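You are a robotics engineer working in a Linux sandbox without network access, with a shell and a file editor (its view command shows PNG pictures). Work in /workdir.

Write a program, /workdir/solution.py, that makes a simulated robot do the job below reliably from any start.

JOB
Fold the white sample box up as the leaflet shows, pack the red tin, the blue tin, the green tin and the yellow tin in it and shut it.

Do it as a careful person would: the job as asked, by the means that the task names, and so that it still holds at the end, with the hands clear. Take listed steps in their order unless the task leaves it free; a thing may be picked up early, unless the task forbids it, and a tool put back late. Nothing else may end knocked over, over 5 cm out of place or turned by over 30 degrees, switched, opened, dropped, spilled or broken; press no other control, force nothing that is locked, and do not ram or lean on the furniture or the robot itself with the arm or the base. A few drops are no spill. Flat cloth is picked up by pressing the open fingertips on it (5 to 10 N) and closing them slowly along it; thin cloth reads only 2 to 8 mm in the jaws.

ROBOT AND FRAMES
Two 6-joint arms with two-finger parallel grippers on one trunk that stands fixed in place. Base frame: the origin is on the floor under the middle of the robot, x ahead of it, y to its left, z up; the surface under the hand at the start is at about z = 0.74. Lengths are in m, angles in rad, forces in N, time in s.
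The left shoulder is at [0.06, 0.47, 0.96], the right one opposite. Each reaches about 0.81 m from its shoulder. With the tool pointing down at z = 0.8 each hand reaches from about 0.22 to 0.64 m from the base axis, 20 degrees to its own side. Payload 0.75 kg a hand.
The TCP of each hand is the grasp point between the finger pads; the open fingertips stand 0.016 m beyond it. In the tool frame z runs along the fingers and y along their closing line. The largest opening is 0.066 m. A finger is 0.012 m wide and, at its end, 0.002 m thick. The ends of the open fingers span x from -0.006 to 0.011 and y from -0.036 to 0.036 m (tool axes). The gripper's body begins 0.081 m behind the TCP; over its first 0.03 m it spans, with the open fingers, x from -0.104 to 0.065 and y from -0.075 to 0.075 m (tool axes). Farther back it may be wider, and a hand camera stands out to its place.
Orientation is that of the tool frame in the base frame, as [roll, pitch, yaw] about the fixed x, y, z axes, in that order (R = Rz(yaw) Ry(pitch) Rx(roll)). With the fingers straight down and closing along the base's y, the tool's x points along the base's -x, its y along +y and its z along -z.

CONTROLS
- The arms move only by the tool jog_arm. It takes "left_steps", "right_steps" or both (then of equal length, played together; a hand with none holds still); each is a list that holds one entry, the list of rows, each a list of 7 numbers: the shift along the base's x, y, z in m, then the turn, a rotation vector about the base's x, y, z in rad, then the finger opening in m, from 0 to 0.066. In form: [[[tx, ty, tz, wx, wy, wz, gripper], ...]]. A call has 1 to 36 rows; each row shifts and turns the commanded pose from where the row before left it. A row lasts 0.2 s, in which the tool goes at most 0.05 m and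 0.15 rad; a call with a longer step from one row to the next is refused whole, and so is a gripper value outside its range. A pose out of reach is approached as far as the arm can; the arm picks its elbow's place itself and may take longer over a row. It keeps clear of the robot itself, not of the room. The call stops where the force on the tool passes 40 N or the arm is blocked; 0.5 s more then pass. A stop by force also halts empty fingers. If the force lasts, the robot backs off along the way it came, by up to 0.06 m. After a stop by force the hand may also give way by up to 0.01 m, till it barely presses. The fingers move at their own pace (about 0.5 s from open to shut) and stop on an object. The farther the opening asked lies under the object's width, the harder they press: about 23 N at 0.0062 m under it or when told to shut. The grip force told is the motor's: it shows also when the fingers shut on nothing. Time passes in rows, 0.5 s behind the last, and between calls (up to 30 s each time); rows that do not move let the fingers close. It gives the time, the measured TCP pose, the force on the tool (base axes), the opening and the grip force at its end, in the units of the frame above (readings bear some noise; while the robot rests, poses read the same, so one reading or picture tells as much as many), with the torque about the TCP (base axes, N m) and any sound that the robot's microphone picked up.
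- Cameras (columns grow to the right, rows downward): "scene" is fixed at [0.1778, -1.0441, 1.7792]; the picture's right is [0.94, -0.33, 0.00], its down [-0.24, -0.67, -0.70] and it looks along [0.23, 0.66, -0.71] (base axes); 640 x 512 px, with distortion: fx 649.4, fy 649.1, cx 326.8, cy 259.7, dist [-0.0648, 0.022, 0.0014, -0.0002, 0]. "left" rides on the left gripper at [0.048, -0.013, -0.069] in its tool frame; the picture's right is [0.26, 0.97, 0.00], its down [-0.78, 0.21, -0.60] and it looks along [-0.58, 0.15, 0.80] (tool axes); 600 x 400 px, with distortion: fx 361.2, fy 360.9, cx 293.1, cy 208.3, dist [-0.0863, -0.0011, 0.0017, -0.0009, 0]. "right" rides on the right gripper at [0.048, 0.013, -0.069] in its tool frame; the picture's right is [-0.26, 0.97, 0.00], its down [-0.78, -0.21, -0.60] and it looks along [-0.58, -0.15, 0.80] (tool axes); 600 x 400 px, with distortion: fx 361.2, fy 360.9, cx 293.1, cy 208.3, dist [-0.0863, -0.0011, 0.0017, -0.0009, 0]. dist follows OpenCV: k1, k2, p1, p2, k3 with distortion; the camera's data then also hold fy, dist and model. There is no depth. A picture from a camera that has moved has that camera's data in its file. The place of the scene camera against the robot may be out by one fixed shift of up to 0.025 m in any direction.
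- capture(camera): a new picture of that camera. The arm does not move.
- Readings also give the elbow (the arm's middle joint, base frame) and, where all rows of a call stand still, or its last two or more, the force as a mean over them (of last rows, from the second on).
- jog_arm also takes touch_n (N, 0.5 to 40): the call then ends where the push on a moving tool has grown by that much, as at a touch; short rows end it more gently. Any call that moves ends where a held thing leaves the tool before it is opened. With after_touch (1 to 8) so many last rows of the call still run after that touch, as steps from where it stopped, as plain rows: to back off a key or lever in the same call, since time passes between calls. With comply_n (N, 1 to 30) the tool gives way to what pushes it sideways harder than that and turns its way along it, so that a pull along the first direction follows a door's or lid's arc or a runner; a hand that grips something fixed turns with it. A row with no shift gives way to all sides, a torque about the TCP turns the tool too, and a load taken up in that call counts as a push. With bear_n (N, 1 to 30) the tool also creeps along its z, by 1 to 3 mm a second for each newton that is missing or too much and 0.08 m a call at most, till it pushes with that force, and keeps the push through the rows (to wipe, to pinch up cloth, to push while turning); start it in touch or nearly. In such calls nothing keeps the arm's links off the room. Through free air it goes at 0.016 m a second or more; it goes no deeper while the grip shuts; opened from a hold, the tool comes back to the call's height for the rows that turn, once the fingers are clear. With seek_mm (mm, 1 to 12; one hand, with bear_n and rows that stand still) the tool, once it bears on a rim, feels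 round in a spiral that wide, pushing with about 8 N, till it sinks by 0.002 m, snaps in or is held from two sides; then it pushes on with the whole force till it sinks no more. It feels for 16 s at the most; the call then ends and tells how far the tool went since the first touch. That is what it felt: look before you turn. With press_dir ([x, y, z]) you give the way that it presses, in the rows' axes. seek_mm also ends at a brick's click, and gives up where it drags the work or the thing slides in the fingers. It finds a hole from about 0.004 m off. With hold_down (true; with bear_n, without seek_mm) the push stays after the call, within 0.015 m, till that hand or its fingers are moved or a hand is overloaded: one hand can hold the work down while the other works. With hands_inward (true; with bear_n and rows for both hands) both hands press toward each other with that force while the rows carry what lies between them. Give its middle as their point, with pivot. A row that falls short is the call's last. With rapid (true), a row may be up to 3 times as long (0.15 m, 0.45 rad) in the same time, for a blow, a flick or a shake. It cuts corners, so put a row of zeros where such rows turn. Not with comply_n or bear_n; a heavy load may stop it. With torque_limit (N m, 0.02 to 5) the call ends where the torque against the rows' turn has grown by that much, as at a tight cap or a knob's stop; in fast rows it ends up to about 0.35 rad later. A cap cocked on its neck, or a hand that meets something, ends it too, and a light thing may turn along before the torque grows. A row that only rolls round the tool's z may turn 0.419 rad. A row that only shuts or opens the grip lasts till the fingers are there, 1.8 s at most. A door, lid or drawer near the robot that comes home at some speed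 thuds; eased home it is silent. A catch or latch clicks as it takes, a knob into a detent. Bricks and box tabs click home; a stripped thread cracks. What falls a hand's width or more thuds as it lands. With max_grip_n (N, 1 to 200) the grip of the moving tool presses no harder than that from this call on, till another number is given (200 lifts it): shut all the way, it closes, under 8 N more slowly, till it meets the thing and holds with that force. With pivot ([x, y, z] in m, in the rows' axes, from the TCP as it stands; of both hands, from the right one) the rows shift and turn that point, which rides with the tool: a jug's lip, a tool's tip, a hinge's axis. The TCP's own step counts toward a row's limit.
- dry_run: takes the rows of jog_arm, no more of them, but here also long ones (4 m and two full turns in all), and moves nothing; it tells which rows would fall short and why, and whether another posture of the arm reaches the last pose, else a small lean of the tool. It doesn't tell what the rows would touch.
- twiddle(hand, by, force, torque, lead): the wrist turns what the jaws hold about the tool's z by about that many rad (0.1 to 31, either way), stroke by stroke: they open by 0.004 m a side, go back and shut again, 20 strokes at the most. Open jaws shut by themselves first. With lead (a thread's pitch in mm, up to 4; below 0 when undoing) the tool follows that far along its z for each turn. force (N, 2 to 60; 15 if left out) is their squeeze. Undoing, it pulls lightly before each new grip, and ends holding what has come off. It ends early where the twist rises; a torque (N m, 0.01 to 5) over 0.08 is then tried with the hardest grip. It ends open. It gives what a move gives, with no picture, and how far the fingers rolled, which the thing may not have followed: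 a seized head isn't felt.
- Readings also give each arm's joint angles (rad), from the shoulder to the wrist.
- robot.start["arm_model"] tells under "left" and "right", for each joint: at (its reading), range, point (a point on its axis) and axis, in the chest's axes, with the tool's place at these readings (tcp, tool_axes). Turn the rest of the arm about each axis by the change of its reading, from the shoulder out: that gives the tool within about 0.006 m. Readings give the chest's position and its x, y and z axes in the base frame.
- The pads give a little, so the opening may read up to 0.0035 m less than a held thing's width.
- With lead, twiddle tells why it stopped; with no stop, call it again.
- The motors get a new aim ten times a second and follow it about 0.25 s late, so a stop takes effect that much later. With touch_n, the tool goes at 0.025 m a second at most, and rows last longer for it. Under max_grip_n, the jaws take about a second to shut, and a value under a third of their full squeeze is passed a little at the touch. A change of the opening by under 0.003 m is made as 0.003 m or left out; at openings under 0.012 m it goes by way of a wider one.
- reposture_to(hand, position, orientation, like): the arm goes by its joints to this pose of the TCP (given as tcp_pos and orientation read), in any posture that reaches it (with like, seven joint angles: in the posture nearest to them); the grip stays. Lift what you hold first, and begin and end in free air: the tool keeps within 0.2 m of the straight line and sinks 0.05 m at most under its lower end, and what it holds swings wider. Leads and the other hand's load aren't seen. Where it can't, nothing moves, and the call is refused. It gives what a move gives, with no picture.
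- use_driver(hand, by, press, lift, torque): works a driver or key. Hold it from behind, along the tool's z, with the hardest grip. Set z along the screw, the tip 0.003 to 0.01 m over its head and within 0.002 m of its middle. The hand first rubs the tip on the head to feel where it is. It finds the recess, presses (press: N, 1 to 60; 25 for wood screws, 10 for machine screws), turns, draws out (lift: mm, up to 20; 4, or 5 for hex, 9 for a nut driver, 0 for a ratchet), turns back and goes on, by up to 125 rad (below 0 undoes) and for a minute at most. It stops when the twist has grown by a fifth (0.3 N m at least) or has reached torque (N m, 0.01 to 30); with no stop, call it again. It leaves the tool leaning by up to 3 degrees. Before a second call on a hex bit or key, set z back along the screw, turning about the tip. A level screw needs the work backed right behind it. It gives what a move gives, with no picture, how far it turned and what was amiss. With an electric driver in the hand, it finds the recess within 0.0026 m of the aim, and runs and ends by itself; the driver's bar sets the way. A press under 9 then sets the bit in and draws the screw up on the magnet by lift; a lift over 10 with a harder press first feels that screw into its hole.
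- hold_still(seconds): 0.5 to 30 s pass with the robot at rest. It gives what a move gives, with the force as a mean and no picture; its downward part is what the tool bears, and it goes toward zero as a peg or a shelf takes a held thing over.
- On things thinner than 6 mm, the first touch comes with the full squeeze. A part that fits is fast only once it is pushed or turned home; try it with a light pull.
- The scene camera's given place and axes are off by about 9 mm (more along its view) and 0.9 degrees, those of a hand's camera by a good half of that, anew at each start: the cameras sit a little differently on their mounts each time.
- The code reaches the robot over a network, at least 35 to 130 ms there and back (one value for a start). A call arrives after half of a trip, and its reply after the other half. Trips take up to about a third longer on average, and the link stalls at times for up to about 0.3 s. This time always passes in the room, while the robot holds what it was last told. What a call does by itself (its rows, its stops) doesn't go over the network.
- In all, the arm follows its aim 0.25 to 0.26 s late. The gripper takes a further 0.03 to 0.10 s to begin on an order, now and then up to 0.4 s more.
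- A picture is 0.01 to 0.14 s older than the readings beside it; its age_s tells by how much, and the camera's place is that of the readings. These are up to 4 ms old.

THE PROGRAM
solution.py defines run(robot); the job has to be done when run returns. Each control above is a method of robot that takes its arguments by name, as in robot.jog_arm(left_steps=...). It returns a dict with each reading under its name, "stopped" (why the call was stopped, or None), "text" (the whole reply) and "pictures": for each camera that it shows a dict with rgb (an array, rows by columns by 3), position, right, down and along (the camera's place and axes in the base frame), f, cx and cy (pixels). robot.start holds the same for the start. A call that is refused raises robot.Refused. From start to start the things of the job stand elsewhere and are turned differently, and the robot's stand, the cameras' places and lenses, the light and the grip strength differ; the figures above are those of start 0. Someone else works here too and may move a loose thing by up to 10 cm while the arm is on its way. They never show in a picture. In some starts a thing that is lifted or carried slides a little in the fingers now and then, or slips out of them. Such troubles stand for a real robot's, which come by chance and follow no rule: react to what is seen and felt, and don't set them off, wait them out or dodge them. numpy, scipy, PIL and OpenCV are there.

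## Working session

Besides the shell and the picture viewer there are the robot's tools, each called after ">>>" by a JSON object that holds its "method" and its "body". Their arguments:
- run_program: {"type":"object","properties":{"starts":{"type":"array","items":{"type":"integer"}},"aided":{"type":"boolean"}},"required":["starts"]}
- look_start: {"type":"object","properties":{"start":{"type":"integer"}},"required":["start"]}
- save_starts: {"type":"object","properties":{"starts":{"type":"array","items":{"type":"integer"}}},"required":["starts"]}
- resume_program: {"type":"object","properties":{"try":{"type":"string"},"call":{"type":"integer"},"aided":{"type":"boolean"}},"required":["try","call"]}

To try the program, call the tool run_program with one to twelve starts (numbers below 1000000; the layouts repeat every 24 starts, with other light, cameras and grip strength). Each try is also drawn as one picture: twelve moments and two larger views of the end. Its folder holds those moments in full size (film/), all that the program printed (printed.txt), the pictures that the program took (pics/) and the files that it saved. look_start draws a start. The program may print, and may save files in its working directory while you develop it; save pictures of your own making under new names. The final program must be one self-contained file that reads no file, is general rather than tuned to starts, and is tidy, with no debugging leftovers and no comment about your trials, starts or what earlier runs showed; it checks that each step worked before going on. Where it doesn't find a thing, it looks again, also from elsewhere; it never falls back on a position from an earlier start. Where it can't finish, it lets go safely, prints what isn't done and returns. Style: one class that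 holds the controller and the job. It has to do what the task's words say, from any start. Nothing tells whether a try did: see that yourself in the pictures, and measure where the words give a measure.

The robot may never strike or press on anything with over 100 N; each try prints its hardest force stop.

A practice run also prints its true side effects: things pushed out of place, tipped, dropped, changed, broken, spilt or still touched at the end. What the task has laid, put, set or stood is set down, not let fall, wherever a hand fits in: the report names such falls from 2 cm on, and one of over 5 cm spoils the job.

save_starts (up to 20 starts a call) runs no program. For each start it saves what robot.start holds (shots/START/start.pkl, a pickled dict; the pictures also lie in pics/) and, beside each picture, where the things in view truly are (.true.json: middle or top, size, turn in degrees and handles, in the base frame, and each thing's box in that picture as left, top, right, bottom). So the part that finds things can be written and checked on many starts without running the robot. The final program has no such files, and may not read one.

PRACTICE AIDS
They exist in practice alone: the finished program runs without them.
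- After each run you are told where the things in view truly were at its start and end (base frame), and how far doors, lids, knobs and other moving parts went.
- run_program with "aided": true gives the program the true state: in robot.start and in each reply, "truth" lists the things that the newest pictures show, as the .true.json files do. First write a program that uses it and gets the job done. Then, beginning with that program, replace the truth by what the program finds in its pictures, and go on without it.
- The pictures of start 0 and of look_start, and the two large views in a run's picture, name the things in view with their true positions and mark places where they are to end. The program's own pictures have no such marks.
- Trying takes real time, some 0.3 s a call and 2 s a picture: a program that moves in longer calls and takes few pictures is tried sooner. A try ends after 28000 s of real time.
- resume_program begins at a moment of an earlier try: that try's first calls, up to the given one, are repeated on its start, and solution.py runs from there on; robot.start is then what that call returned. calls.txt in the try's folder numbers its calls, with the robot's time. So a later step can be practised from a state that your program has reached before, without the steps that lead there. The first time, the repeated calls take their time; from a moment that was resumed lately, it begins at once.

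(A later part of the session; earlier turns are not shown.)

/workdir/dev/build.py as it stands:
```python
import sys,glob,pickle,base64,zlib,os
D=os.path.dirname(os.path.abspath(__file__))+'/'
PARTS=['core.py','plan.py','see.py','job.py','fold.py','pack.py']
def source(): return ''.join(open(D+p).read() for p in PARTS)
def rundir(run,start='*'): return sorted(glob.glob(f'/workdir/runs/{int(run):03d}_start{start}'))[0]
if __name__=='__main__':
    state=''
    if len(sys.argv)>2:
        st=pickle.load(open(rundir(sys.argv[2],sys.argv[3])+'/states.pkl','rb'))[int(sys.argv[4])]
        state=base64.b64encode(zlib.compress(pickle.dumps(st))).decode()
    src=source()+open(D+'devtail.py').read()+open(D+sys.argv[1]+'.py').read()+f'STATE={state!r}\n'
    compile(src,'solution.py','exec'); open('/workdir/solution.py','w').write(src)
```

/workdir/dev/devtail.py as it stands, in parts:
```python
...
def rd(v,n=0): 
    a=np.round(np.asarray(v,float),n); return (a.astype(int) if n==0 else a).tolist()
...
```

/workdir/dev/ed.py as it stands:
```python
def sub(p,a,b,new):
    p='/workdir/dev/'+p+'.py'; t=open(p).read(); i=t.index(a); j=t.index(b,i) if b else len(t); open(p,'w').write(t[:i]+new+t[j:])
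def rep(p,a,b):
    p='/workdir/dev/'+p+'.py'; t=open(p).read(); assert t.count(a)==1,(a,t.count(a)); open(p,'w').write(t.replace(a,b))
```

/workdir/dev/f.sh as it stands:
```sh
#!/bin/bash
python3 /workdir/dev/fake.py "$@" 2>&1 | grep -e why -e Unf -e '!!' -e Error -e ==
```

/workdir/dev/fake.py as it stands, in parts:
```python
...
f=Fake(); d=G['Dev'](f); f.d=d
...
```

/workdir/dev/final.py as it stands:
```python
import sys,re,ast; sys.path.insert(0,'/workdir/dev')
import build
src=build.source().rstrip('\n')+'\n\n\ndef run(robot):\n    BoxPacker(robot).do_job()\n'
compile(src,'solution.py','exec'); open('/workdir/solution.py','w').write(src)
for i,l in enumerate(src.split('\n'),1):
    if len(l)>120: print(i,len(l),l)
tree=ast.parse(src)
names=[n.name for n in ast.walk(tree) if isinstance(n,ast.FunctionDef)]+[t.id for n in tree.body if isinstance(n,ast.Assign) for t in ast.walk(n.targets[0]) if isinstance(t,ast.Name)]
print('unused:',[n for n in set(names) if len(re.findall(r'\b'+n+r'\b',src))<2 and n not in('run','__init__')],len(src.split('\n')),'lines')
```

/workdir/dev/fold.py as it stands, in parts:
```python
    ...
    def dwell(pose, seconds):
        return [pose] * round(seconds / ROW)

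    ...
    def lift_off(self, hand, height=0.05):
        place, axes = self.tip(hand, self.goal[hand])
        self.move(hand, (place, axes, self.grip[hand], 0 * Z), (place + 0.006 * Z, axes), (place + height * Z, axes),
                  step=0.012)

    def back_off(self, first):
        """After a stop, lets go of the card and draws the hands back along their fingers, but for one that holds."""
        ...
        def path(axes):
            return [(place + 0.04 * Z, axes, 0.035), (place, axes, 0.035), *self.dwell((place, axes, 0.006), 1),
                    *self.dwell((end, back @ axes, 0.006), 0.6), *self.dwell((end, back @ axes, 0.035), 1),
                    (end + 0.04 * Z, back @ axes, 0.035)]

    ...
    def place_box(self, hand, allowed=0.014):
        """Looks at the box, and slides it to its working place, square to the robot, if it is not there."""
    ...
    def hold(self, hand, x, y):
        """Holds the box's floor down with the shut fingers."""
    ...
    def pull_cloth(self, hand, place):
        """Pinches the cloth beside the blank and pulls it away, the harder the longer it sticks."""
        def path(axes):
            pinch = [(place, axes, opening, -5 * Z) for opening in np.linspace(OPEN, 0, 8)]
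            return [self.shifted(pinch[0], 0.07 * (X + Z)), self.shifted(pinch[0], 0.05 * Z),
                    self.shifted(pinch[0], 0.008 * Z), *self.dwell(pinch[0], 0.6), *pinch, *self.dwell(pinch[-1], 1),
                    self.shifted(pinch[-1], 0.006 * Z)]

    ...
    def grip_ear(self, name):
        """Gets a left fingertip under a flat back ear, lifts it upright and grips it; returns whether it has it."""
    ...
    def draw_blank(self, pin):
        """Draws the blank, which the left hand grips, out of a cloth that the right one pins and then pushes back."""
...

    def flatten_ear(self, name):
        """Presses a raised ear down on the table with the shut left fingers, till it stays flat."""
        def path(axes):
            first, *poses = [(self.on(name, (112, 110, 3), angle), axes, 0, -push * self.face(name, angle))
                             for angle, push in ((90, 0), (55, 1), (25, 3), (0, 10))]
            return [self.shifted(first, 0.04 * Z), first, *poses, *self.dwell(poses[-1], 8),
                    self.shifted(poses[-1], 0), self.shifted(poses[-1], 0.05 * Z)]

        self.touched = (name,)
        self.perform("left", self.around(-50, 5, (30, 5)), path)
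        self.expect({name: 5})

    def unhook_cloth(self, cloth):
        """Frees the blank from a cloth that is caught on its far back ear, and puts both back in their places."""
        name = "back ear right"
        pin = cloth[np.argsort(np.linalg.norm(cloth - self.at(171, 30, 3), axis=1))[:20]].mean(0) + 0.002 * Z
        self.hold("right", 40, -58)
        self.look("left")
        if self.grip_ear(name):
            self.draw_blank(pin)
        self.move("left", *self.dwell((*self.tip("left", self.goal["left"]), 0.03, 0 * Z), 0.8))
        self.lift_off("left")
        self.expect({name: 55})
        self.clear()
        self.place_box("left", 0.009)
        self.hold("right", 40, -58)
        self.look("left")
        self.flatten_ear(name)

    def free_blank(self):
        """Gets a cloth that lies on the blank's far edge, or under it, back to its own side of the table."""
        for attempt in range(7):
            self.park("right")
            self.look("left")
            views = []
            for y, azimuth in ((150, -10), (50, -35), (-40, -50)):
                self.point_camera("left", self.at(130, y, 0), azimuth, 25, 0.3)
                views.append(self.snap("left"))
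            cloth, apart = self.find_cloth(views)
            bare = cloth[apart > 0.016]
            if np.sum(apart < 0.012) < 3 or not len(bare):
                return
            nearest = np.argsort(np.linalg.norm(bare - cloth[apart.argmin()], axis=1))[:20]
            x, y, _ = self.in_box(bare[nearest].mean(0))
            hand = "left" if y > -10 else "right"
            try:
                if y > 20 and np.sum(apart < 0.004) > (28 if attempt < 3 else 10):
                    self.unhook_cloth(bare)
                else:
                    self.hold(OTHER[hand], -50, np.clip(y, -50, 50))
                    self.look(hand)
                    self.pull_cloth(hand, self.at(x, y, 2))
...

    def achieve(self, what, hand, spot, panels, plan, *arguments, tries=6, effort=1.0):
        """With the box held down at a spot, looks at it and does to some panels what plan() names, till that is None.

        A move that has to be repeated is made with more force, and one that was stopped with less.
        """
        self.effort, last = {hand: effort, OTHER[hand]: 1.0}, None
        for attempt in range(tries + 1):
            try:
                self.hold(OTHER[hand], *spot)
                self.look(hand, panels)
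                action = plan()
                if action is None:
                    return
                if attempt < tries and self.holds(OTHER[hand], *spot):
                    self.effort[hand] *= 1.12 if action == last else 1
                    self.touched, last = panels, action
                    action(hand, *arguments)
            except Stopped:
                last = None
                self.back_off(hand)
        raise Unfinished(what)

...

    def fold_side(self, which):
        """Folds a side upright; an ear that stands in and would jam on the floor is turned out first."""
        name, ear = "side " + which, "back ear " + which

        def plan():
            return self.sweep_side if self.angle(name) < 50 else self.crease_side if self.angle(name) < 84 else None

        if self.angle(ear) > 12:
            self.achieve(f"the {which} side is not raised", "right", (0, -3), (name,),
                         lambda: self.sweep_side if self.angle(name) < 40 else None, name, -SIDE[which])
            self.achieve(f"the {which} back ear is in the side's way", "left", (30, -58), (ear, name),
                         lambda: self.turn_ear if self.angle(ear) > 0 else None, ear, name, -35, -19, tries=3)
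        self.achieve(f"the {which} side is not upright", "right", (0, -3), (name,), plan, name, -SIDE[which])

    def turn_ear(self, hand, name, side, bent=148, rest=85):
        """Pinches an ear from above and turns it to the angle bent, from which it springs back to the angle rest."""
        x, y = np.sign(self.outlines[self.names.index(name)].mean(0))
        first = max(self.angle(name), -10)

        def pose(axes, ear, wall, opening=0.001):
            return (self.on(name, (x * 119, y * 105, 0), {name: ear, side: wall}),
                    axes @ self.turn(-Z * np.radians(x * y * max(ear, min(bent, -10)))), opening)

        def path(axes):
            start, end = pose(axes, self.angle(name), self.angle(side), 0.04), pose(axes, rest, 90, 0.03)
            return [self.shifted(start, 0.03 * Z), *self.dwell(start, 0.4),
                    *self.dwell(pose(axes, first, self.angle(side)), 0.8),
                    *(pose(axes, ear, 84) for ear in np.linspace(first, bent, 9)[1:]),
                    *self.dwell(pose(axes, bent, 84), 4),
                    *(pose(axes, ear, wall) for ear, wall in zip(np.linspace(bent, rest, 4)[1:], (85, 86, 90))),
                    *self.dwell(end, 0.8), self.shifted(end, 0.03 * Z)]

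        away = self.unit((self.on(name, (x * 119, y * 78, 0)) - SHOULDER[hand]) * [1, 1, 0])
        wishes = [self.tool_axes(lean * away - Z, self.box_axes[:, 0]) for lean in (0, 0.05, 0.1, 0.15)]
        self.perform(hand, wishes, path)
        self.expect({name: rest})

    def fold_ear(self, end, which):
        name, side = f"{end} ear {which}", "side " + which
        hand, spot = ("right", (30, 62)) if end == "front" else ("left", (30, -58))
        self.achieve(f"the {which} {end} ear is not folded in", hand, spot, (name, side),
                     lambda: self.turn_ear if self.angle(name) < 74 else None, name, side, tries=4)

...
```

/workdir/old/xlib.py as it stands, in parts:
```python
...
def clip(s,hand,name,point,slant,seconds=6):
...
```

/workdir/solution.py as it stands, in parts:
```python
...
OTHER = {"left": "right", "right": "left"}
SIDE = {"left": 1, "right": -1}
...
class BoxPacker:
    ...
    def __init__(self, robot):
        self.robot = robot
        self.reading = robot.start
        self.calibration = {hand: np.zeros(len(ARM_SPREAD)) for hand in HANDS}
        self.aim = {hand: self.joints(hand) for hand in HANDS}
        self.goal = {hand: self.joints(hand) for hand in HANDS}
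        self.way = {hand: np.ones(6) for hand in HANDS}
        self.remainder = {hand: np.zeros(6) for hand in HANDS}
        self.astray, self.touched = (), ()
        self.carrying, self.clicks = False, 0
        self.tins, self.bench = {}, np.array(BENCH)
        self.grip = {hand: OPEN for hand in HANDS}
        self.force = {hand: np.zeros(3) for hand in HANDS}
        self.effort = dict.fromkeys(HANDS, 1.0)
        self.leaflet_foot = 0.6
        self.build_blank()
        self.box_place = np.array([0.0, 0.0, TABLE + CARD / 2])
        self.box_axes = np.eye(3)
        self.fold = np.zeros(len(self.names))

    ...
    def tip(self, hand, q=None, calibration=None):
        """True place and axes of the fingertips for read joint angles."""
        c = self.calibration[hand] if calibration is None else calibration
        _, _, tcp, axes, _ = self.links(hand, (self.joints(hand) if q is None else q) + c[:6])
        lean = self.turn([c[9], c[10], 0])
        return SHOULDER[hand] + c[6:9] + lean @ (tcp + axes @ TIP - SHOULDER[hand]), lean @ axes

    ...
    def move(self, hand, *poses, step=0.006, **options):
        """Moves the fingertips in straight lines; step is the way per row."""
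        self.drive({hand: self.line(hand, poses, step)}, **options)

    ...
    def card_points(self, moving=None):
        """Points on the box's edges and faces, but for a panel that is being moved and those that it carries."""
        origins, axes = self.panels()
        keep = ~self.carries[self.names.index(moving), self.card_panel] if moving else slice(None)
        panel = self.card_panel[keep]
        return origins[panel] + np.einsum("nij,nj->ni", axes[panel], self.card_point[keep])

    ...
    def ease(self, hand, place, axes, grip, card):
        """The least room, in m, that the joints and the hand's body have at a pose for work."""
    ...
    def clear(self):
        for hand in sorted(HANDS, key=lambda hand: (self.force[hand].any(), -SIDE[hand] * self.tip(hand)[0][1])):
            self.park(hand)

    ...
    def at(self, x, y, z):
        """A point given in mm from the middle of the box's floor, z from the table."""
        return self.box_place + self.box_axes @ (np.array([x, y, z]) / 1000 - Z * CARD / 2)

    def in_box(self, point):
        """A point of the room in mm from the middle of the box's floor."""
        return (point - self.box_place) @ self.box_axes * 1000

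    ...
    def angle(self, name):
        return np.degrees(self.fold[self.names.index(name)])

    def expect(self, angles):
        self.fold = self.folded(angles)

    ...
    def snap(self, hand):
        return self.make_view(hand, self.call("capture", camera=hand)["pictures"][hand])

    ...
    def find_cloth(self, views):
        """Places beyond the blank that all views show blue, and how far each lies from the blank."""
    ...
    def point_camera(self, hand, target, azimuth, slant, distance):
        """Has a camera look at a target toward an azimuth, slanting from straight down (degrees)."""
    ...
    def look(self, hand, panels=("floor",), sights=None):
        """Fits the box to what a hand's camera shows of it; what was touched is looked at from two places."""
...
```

View /workdir/v/a.png

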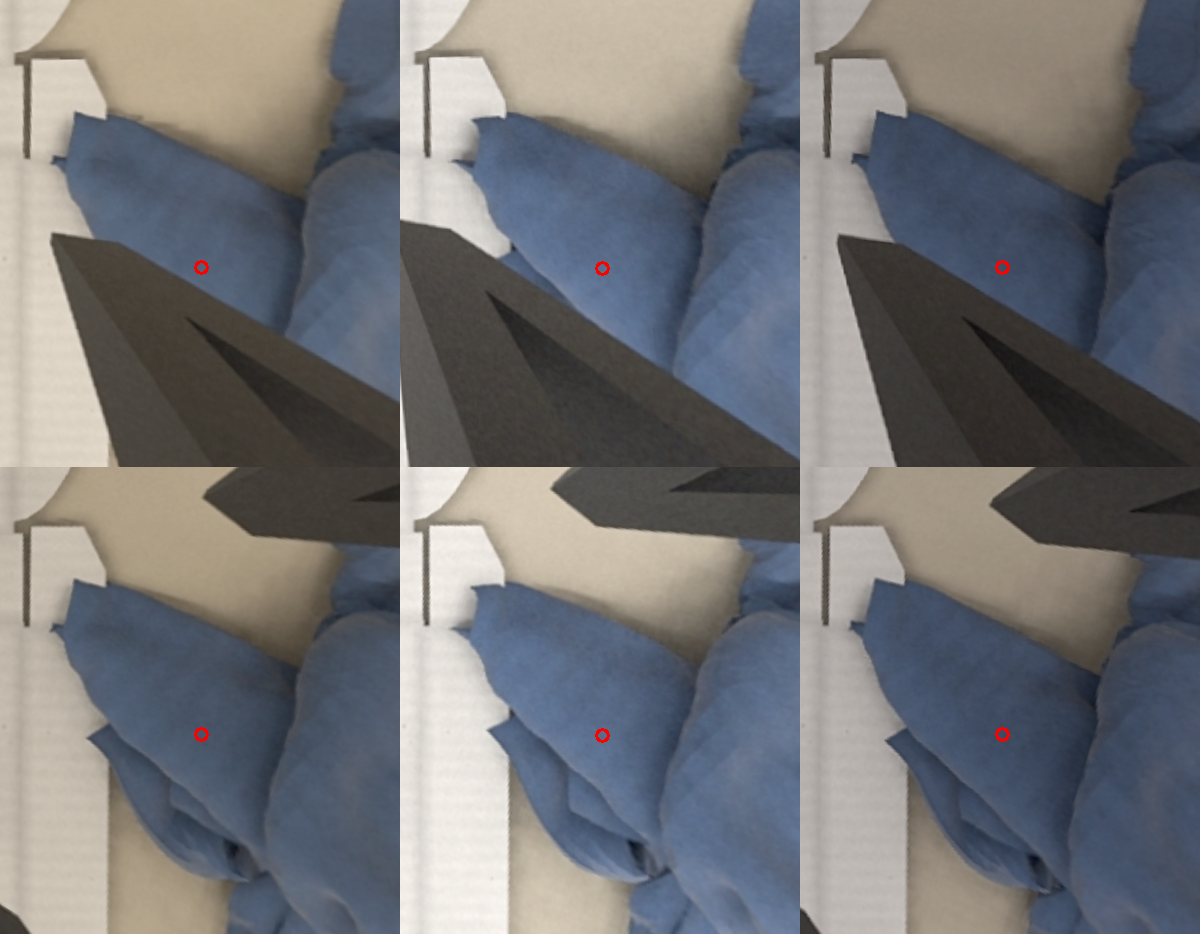

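```bash
cd /workdir; cp dev/fold.py old/fold_094.py; python3 - <<'E'
import sys; sys.path.insert(0,'dev')
from ed import *
sub('fold','    def flatten_ear(self, name):','    def achieve(','''    def unhook_cloth(self, cloth):
        """Frees the blank from a cloth that is caught on its far back ear."""
        pin = cloth[np.argsort(np.linalg.norm(cloth - self.at(171, 30, 3), axis=1))[:20]].mean(0) + 0.002 * Z
        self.hold("right", 40, -58)
        self.look("left")
        self.bent_ear = "back ear right"
        if self.grip_ear(self.bent_ear):
            self.draw_blank(pin)
        self.move("left", *self.dwell((*self.tip("left", self.goal["left"]), 0.03, 0 * Z), 0.8))
        self.lift_off("left")
        self.expect({self.bent_ear: 55})

    def free_blank(self):
        """Gets a cloth that lies on the blank's far edge, or under it, back to its own side of the table."""
        for attempt in range(7):
            self.place_box("left", 0.022)
            views = []
            for y, azimuth in ((150, -10), (50, -35), (-40, -50)):
                self.point_camera("left", self.at(130, y, 0), azimuth, 25, 0.3)
                views.append(self.snap("left"))
            cloth, apart = self.find_cloth(views)
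            bare = cloth[apart > 0.016]
            if np.sum(apart < 0.012) < 3 or not len(bare):
                return
            nearest = np.argsort(np.linalg.norm(bare - cloth[apart.argmin()], axis=1))[:20]
            x, y, _ = self.in_box(bare[nearest].mean(0))
            hand = "left" if y > -10 else "right"
            try:
                if y > 25 and np.sum(apart < 0.004) > (26 if attempt < 3 else 10):
                    self.unhook_cloth(bare)
                else:
                    self.hold(OTHER[hand], -50, np.clip(y, -50, 50))
                    self.look(hand)
                    self.pull_cloth(hand, self.at(x, y, 2))
            except (Stopped, Hemmed):
                self.back_off(hand)
            self.clear()

''')
sub('fold','    def fold_side(self, which):','    def turn_ear(','''    def fold_side(self, which):
        """Folds a side upright; an ear that was bent in before would jam on the floor, and is turned out first."""
        name, ear = "side " + which, "back ear " + which

        def plan():
            return self.sweep_side if self.angle(name) < 50 else self.crease_side if self.angle(name) < 84 else None

        if ear == self.bent_ear:
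            self.achieve(f"the {which} side is not raised", "right", (0, -3), (name,),
                         lambda: self.sweep_side if self.angle(name) < 40 else None, name, -SIDE[which])
            self.achieve(f"the {which} back ear is in the side's way", "left", (30, -58), (ear, name),
                         lambda: self.turn_ear if self.angle(ear) > 0 else None, ear, name, -45, -10, tries=4)
        self.achieve(f"the {which} side is not upright", "right", (0, -3), (name,), plan, name, -SIDE[which])

''')
rep('core','        self.astray, self.touched = (), ()\n','        self.astray, self.touched, self.bent_ear = (), (), None\n')
E
python3 - <<'E'
import sys; sys.path.insert(0,'/workdir/dev'); sys.argv=['x']
src=open('/workdir/dev/r6.py').read().split('rows=[]')[0]; exec(src)
for run,start,last in((94,26,53),(94,50,54),(94,2,53),(94,74,53),(93,2,53),(93,50,54),(93,74,53),(93,2,105),(94,50,121),(94,26,113),(94,2,107),(94,74,107),(93,74,98)):
    s,V=views(run,start,last); c,a=s.find_cloth(V); bare=c[a>0.016]
    n=np.argsort(np.linalg.norm(bare-c[a.argmin()],axis=1))[:20]; print(run,start,last,(a<.004).sum(),s.in_box(bare[n].mean(0)).round(), s.in_box(c[a<.004].mean(0)).round())
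E
cat > dev/xn.py <<'E'

def exp(s):
    s.expect({"back ear right":55,"side right":25,"side left":25}); s.bent_ear="back ear right"
    sw=s.sweep_side
    def sweep(*a): sw(*a); s.expect({"side right":52})
    s.sweep_side=sweep
    ch=s.choose
    def choose(hand,wishes,path,*a):
        A=ch(hand,wishes,path,*a)
        if len(path(A))>1: print('==',[f.name for f in traceback.extract_stack()][-3],rd(min(1000*s.ease(hand,*p[:3],s.card_points()) for p in path(A))))
        return A
    s.choose=choose
    s.fold_side("right"); s.fold_ear("back","right")
E
python3 dev/build.py xn 81 26 59; dev/f.sh 7 | cut -c1-200| head -20; cp old/tidy2.py solution.py
```

```text
94 26 53 87 [151.  65.   3.] [125.  65.   3.]
94 50 54 67 [150.  65.   2.] [126.  62.   2.]
94 2 53 85 [150.  63.   3.] [126.  57.   3.]
94 74 53 82 [151.  66.   3.] [125.  66.   3.]
93 2 53 88 [150.  64.   3.] [125.  63.   3.]
93 50 54 81 [151.  63.   3.] [125.  67.   3.]
93 74 53 93 [151.  64.   3.] [125.  60.   3.]
93 2 105 57 [149.  58.   3.] [124.  65.   2.]
94 50 121 28 [151.  57.   3.] [130.  56.   3.]
94 26 113 13 [151.   6.   4.] [129.   5.   4.]
94 2 107 7 [150.   9.   3.] [130.  10.   3.]
94 74 107 7 [152.  30.   3.] [131.  22.   3.]
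93 74 98 8 [151.  29.   3.] [131.  32.   3.]
== hold 25
== sweep_side 13
== hold 20
== turn_ear 17
== hold 25
== crease_side 21
== hold 20
== turn_ear 16
==  0@0 1@31 129 218
```

```bash
cd /workdir; sed -i 's/if y > 25 and np.sum/if y > 45 and np.sum/' dev/fold.py; python3 dev/build.py xa; dev/f.sh 7 | head -3; dev/f.sh 2 | head -3; python3 dev/final.py; cp solution.py old/tidy3.py; diff old/tidy2.py solution.py
```

```text
==  0@0 1@31 2@33 3@92 4@110 5@121 6@145 7@162 8@181 9@191 10@210 11@220 12@258 13@293 14@311 15@328 16@346 17@349 18@367 19@384 20@402 21@420 22@444 445 1324
==  0@0 1@31 2@34 3@122 4@140 5@151 6@175 7@192 8@211 9@221 10@240 11@250 12@288 13@323 14@341 15@358 16@376 17@379 18@397 19@414 20@432 21@450 22@474 475 1411
unused: [] 1994 lines
110c110
<         self.astray, self.touched = (), ()
---
>         self.astray, self.touched, self.bent_ear = (), (), None
1225a1226,1287
>     def grip_ear(self, name):
>         """Gets a left fingertip under a flat back ear, lifts it upright and grips it; returns whether it has it."""
>         across, along, _ = self.box_axes.T
> 
>         def under(axes, y, push):
>             return *self.finger_at(self.at(114, y, 1), axes, -along, 0.036), -push * Z
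> 
>         def behind(axes, angle, push, point=(113, 108), opening=0.036):
>             return (*self.finger_at(self.on(name, (*point, -1.5), angle), axes, -along, opening),
>                     push * self.face(name, angle))
> 
>         def path(axes):
>             _, up, face = self.panel_axes(name, 97).T
>             upright, first = self.tool_axes(0.45 * across - up, face * (axes[:, 1] @ face)), under(axes, 131, 0)
>             return [self.shifted(first, 0.04 * Z), self.shifted(first, 0.006 * Z),
>                     *self.dwell(under(axes, 131, 3), 0.6), *self.dwell(under(axes, 114, 2), 0.6),
>                     *(behind(axes, *stage) for stage in ((20, 1), (45, 2), (70, 2), (95, 3))),
>                     *(behind(tool, 97, 2, (105, 113), opening)
>                       for tool, opening in ((axes, 0.036), (upright, 0.026), (upright, 0.012))),
>                     *self.dwell((self.on(name, (105, 113, 0), 97), upright, 0, 0 * Z), 1.2)]
> 
>         self.touched = (name,)
>         self.perform("left", [self.box_axes @ self.pointing(-90, 40, 90)], path)
>         self.expect({name: 97})
>         return self.reading["left_grip_width"] > 0.0008
> 
>     def draw_blank(self, pin):
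>         """Draws the blank, which the left hand grips, out of a cloth that the right one pins and then pushes back."""
>         across, along, _ = self.box_axes.T
>         back = 0.8 * across - 0.6 * along
> 
>         def path(axes):
>             return [(pin + 0.05 * Z - 0.03 * across - 0.06 * along, axes, 0),
>                     (pin + 0.025 * Z - 0.01 * along, axes, 0), (pin, axes, 0)]
> 
>         self.lift_off("right", 0.02)
>         place, axes = self.tip("right", self.goal["right"])
>         self.move("right", (place + 0.04 * Z - 0.06 * along, axes), step=0.015)
>         ways = itertools.product((60, 55, 65, 50), (45, 40, 35), (75, 60, 90, 45, 15))
>         pinning = self.perform("right", [self.box_axes @ self.pointing(*way) for way in ways], path, 0.01)
>         self.press("right", -HOLD * Z)
>         place, axes = self.tip("left", self.goal["left"])
>         end = place + 0.003 * Z - 0.065 * across
>         self.work("left", [(place, axes, 0, -4 * across), (end, axes), *self.dwell((end, axes, 0, -13 * across), 1.2),
>                            (end, axes, 0, 0 * Z)], 0.004)
>         self.box_place = self.box_place - 0.065 * across
>         pushed = pin + 0.05 * back, self.turn(-0.4 * Z) @ pinning, 0
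>         self.move("right", (pin, pinning, 0, 4 * back - 10 * Z), *self.dwell(pushed, 0.6), (*pushed, 0 * Z))
>         self.lift_off("right")
> 
>     def unhook_cloth(self, cloth):
>         """Frees the blank from a cloth that is caught on its far back ear."""
>         pin = cloth[np.argsort(np.linalg.norm(cloth - self.at(171, 30, 3), axis=1))[:20]].mean(0) + 0.002 * Z
>         self.hold("right", 40, -58)
>         self.look("left")
>         self.bent_ear = "back ear right"
>         if self.grip_ear(self.bent_ear):
>             self.draw_blank(pin)
>         self.move("left", *self.dwell((*self.tip("left", self.goal["left"]), 0.03, 0 * Z), 0.8))
>         self.lift_off("left")
>         self.expect({self.bent_ear: 55})
> 
1227,1230c1289,1291
<         """Pulls a cloth that lies on the blank's far edge, or under it, back to its own side of the table."""
<         for _ in range(7):
<             self.park("right")
<             self.look("left")
---
>         """Gets a cloth that lies on the blank's far edge, or under it, back to its own side of the table."""
>         for attempt in range(7):
>             self.place_box("left", 0.022)
1243,1246c1304,1310
<                 self.hold(OTHER[hand], -50, np.clip(y, -50, 50))
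<                 self.look(hand)
<                 self.pull_cloth(hand, self.at(x, y, 2))
<             except Stopped:
---
>                 if y > 45 and np.sum(apart < 0.004) > (26 if attempt < 3 else 10):
>                     self.unhook_cloth(bare)
>                 else:
>                     self.hold(OTHER[hand], -50, np.clip(y, -50, 50))
>                     self.look(hand)
>                     self.pull_cloth(hand, self.at(x, y, 2))
>             except (Stopped, Hemmed):
1350c1414,1415
<         name = "side " + which
---
>         """Folds a side upright; an ear that was bent in before would jam on the floor, and is turned out first."""
>         name, ear = "side " + which, "back ear " + which
1354a1420,1424
>         if ear == self.bent_ear:
>             self.achieve(f"the {which} side is not raised", "right", (0, -3), (name,),
>                          lambda: self.sweep_side if self.angle(name) < 40 else None, name, -SIDE[which])
>             self.achieve(f"the {which} back ear is in the side's way", "left", (30, -58), (ear, name),
>                          lambda: self.turn_ear if self.angle(ear) > 0 else None, ear, name, -45, -10, tries=4)
1357,1358c1427,1428
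<     def turn_ear(self, hand, name, side):
<         """Pinches an ear from above and turns it well past square."""
---
>     def turn_ear(self, hand, name, side, bent=148, rest=85):
>         """Pinches an ear from above and turns it to the angle bent, from which it springs back to the angle rest."""
1364c1434
<                     axes @ self.turn(-Z * np.radians(x * y * max(ear, -10))), opening)
---
>                     axes @ self.turn(-Z * np.radians(x * y * max(ear, min(bent, -10)))), opening)
1367c1437
<             start, end = pose(axes, self.angle(name), self.angle(side), 0.04), pose(axes, 85, 90, 0.03)
---
>             start, end = pose(axes, self.angle(name), self.angle(side), 0.04), pose(axes, rest, 90, 0.03)
1370,1371c1440,1442
<                     *(pose(axes, ear, 84) for ear in np.linspace(first, 148, 9)[1:]),
<                     *self.dwell(pose(axes, 148, 84), 4), pose(axes, 125, 85), pose(axes, 105, 86), pose(axes, 85, 90),
---
>                     *(pose(axes, ear, 84) for ear in np.linspace(first, bent, 9)[1:]),
>                     *self.dwell(pose(axes, bent, 84), 4),
>                     *(pose(axes, ear, wall) for ear, wall in zip(np.linspace(bent, rest, 4)[1:], (85, 86, 90))),
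1377c1448
<         self.expect({name: 85})
---
>         self.expect({name: rest})
```

```bash
cd /workdir && cmp solution.py old/tidy3.py && wc -l solution.py && python3 -c "import ast;ast.parse(open('solution.py').read())"
```

```text
1993 solution.py
```

>>> {"method": "run_program", "body": {"starts": [98,122,146,120,121,123,124,125,131,135,140,142]}}

```text
start 98: the program ran to its end; ended at 1951 s after 554 calls; force stops 0; side effects: none; picture: runs/095_start98/film.png
truly, at the start (base frame, m): white sample box middle [0.471, -0.059, 0.745], turned -4.0 degrees; red tin middle [0.319, -0.265, 0.754], turned -101.0 degrees; white sample box inside top [0.471, -0.057, 0.747], turned -4.0 degrees; blue tin middle [0.397, -0.264, 0.754], turned -92.0 degrees; green tin middle [0.475, -0.263, 0.754], turned -83.0 degrees; yellow tin middle [0.553, -0.262, 0.754], turned -74.0 degrees; tin carrier middle [0.436, -0.264, 0.743], turned -89.0 degrees; white sample box left back ear middle [0.368, 0.05, 0.743], turned to -0.0 degrees (shut 90.0, open 0.0); green cloth middle [0.46, -0.464, 0.758], its own corners [[0.438, -0.356, 0.741], [0.443, -0.473, 0.745], [0.451, -0.629, 0.741], [0.55, -0.395, 0.741]], 38% lying open; white sample box left side middle [0.36, -0.051, 0.742], turned to 0.0 degrees (shut 90.0, open 0.0); white sample box inner wall middle [0.46, -0.205, 0.746], turned to 0.3 degrees (shut 90.0, open 0.0); white sample box left lid wing middle [0.385, 0.148, 0.742], turned to 0.1 degrees (shut 90.0, open 0.0); white sample box back wall middle [0.479, 0.042, 0.746], turned to -0.6 degrees (shut 90.0, open 0.0); white sample box wall top middle [0.462, -0.183, 0.746], turned to 0.4 degrees (shut 90.0, open 0.0); white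 sample box left front ear middle [0.353, -0.153, 0.742], turned to 0.6 degrees (shut 90.0, open 0.0); white sample box front wall middle [0.464, -0.16, 0.745], turned to 0.8 degrees (shut 90.0, open 0.0)
truly, at the end (base frame, m): white sample box inside top [0.395, -0.001, 0.743], turned -1.0 degrees; folded blue t-shirt middle [0.486, 0.473, 0.769], turned -89.0 degrees; green cloth middle [0.46, -0.464, 0.758], its own corners [[0.438, -0.356, 0.741], [0.443, -0.473, 0.745], [0.451, -0.629, 0.741], [0.55, -0.395, 0.741]], 38% lying open; tin carrier middle [0.436, -0.264, 0.743], turned -89.0 degrees; folded blue t-shirt middle [0.492, 0.477, 0.749], turned -91.0 degrees; white sample box wall top middle [0.394, -0.081, 0.781], turned to 79.3 degrees (shut 90.0, open 0.0); white sample box front wall middle [0.394, -0.085, 0.761], turned to 89.4 degrees (shut 90.0, open 0.0); white sample box back wall middle [0.396, 0.08, 0.761], turned to 87.0 degrees (shut 90.0, open 0.0); white sample box inner wall middle [0.394, -0.078, 0.763], turned to 99.5 degrees (shut 90.0, open 0.0); white sample box lid flap middle [0.394, -0.073, 0.759], turned to 84.2 degrees (shut 90.0, open 0.0)
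truly, parts that move: white sample box left back ear turns from 90 (shut) to 0 (open) degrees: -0 at the start, -41 to 141.8 on the way, 89.3 at the end; white sample box left side turns from 90 (shut) to 0 (open) degrees: 0 at the start, 0 to 148.6 on the way, 90.3 at the end; white sample box inner wall turns from 90 (shut) to 0 (open) degrees: 0.3 at the start, 0 to 109.5 on the way, 99.5 at the end; white sample box left lid wing turns from 90 (shut) to 0 (open) degrees: 0.1 at the start, 0.1 to 162.2 on the way, 93.2 at the end; white sample box back wall turns from 90 (shut) to 0 (open) degrees: -0.6 at the start, -0.8 to 90.7 on the way, 87 at the end; white sample box wall top turns from 90 (shut) to 0 (open) degrees: 0.4 at the start, -0 to 98.4 on the way, 79.3 at the end; white sample box left front ear turns from 90 (shut) to 0 (open) degrees: 0.6 at the start, -41 to 140.6 on the way, 89.5 at the end; white sample box front wall turns from 90 (shut) to 0 (open) degrees: 0.8 at the start, 0 to 90.4 on the way, 89.4 at the end
The box is folded, packed and shut.

start 122: the program ran to its end; ended at 2007 s after 569 calls; force stops 0; side effects: none; picture: runs/095_start122/film.png
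truly, at the start (base frame, m): white sample box middle [0.471, -0.059, 0.745], turned -4.0 degrees; red tin middle [0.319, -0.265, 0.754], turned -101.0 degrees; white sample box inside top [0.471, -0.057, 0.747], turned -4.0 degrees; blue tin middle [0.397, -0.264, 0.754], turned -92.0 degrees; green tin middle [0.475, -0.263, 0.754], turned -83.0 degrees; yellow tin middle [0.553, -0.262, 0.754], turned -74.0 degrees; green cloth middle [0.46, -0.464, 0.758], its own corners [[0.438, -0.356, 0.741], [0.443, -0.473, 0.745], [0.451, -0.629, 0.741], [0.55, -0.395, 0.741]], 38% lying open; white sample box left side middle [0.36, -0.051, 0.742], turned to 0.0 degrees (shut 90.0, open 0.0); white sample box left back ear middle [0.368, 0.05, 0.743], turned to -0.0 degrees (shut 90.0, open 0.0); tin carrier middle [0.436, -0.264, 0.743], turned -89.0 degrees; white sample box left front ear middle [0.353, -0.153, 0.742], turned to 0.6 degrees (shut 90.0, open 0.0); white sample box inner wall middle [0.46, -0.205, 0.746], turned to 0.3 degrees (shut 90.0, open 0.0); white sample box left lid wing middle [0.385, 0.148, 0.742], turned to 0.1 degrees (shut 90.0, open 0.0); white sample box back wall middle [0.479, 0.042, 0.746], turned to -0.6 degrees (shut 90.0, open 0.0); white sample box wall top middle [0.462, -0.183, 0.746], turned to 0.4 degrees (shut 90.0, open 0.0); white sample box front wall middle [0.464, -0.16, 0.745], turned to 0.8 degrees (shut 90.0, open 0.0)
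truly, at the end (base frame, m): white sample box inside top [0.4, -0.002, 0.743], turned 0.0 degrees; folded blue t-shirt middle [0.486, 0.473, 0.769], turned -89.0 degrees; green cloth middle [0.46, -0.464, 0.758], its own corners [[0.438, -0.356, 0.741], [0.443, -0.473, 0.745], [0.451, -0.629, 0.741], [0.55, -0.395, 0.741]], 38% lying open; tin carrier middle [0.436, -0.264, 0.743], turned -89.0 degrees; folded blue t-shirt middle [0.492, 0.477, 0.749], turned -91.0 degrees; white sample box wall top middle [0.4, -0.082, 0.781], turned to 81.0 degrees (shut 90.0, open 0.0); white sample box front wall middle [0.4, -0.086, 0.761], turned to 89.3 degrees (shut 90.0, open 0.0); white sample box inner wall middle [0.4, -0.078, 0.762], turned to 97.9 degrees (shut 90.0, open 0.0); white sample box back wall middle [0.4, 0.079, 0.761], turned to 86.9 degrees (shut 90.0, open 0.0); white sample box lid flap middle [0.4, -0.074, 0.76], turned to 84.4 degrees (shut 90.0, open 0.0)
truly, parts that move: white sample box left side turns from 90 (shut) to 0 (open) degrees: 0 at the start, 0 to 150 on the way, 90 at the end; white sample box left back ear turns from 90 (shut) to 0 (open) degrees: -0 at the start, -41.4 to 141.6 on the way, 89.3 at the end; white sample box left front ear turns from 90 (shut) to 0 (open) degrees: 0.6 at the start, -41.4 to 141.2 on the way, 89.5 at the end; white sample box inner wall turns from 90 (shut) to 0 (open) degrees: 0.3 at the start, -1.2 to 107.3 on the way, 97.9 at the end; white sample box left lid wing turns from 90 (shut) to 0 (open) degrees: 0.1 at the start, 0.1 to 163.3 on the way, 91.2 at the end; white sample box back wall turns from 90 (shut) to 0 (open) degrees: -0.6 at the start, -0.9 to 90.7 on the way, 86.9 at the end;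 white sample box wall top turns from 90 (shut) to 0 (open) degrees: 0.4 at the start, -0 to 96.7 on the way, 81 at the end; white sample box front wall turns from 90 (shut) to 0 (open) degrees: 0.8 at the start, -0 to 90.6 on the way, 89.3 at the end
The box is folded, packed and shut.

start 146: the program ran to its end; ended at 1114 s after 331 calls; force stops 0; side effects: none; picture: runs/095_start146/film.png
truly, at the start (base frame, m): white sample box middle [0.471, -0.059, 0.745], turned -4.0 degrees; red tin middle [0.319, -0.265, 0.754], turned -101.0 degrees; white sample box inside top [0.471, -0.057, 0.747], turned -4.0 degrees; blue tin middle [0.397, -0.264, 0.754], turned -92.0 degrees; green tin middle [0.475, -0.263, 0.754], turned -83.0 degrees; yellow tin middle [0.553, -0.262, 0.754], turned -74.0 degrees; white sample box left back ear middle [0.368, 0.05, 0.743], turned to -0.0 degrees (shut 90.0, open 0.0); white sample box left side middle [0.36, -0.051, 0.742], turned to 0.0 degrees (shut 90.0, open 0.0); green cloth middle [0.46, -0.464, 0.758], its own corners [[0.438, -0.356, 0.741], [0.443, -0.473, 0.745], [0.451, -0.629, 0.741], [0.55, -0.395, 0.741]], 38% lying open; tin carrier middle [0.436, -0.264, 0.743], turned -89.0 degrees; white sample box back wall middle [0.479, 0.042, 0.746], turned to -0.6 degrees (shut 90.0, open 0.0); white sample box left lid wing middle [0.385, 0.148, 0.742], turned to 0.1 degrees (shut 90.0, open 0.0); white sample box inner wall middle [0.46, -0.205, 0.746], turned to 0.3 degrees (shut 90.0, open 0.0); white sample box lid middle [0.486, 0.138, 0.745], turned to 0.0 degrees (shut 90.0, open 0.0); white sample box left front ear middle [0.353, -0.153, 0.742], turned to 0.6 degrees (shut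 90.0, open 0.0); white sample box wall top middle [0.462, -0.183, 0.746], turned to 0.4 degrees (shut 90.0, open 0.0)
truly, at the end (base frame, m): white sample box middle [0.404, -0.006, 0.742], turned -2.0 degrees; red tin middle [0.319, -0.265, 0.754], turned -101.0 degrees; white sample box inside top [0.404, -0.005, 0.743], turned -2.0 degrees; blue tin middle [0.397, -0.264, 0.754], turned -92.0 degrees; green tin middle [0.475, -0.263, 0.754], turned -83.0 degrees; yellow tin middle [0.553, -0.262, 0.754], turned -74.0 degrees; green cloth middle [0.46, -0.464, 0.758], its own corners [[0.438, -0.356, 0.741], [0.443, -0.473, 0.745], [0.451, -0.629, 0.741], [0.55, -0.395, 0.741]], 38% lying open; folded blue t-shirt middle [0.486, 0.473, 0.769], turned -89.0 degrees; white sample box lid flap middle [0.416, 0.282, 0.742], turned to 0.6 degrees (shut 90.0, open 0.0); tin carrier middle [0.436, -0.264, 0.743], turned -89.0 degrees; folded blue t-shirt middle [0.492, 0.477, 0.749], turned -91.0 degrees; white sample box left lid wing middle [0.311, 0.198, 0.742], turned to 0.7 degrees (shut 90.0, open 0.0); white sample box lid middle [0.412, 0.191, 0.741], turned to 0.0 degrees (shut 90.0, open 0.0); white sample box inner wall middle [0.398, -0.153, 0.742], turned to 0.0 degrees (shut 90.0, open 0.0); white sample box wall top middle [0.399, -0.13, 0.742], turned to -0.0 degrees (shut 90.0, open 0.0); white sample box right lid wing middle [0.514, 0.189, 0.742], turned to 0.2 degrees (shut 90.0, open 0.0)
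truly, parts that move: white sample box left back ear turns from 90 (shut) to 0 (open) degrees: -0 at the start, -0 to -0 on the way, -0 at the end; white sample box left side turns from 90 (shut) to 0 (open) degrees: 0 at the start, 0 to 33.1 on the way, 32.9 at the end; white sample box back wall turns from 90 (shut) to 0 (open) degrees: -0.6 at the start, -1.3 to -0 on the way, -0 at the end; white sample box left lid wing turns from 90 (shut) to 0 (open) degrees: 0.1 at the start, 0.1 to 0.8 on the way, 0.7 at the end; white sample box inner wall turns from 90 (shut) to 0 (open) degrees: 0.3 at the start, 0 to 1 on the way, 0 at the end; white sample box lid turns from 90 (shut) to 0 (open) degrees: 0 at the start, -0.6 to 0.3 on the way, 0 at the end; white sample box left front ear turns from 90 (shut) to 0 (open) degrees: 0.6 at the start, 0.4 to 1 on the way, 0.8 at the end; white sample box wall top turns from 90 (shut) to 0 (open) degrees: 0.4 at the start, -0 to 1.1 on the way, -0 at the end
The box is not packed and shut: the right back ear is in the side's way.

start 120: the program ran to its end; ended at 1655 s after 450 calls; force stops 0; side effects: none; picture: runs/095_start120/film.png
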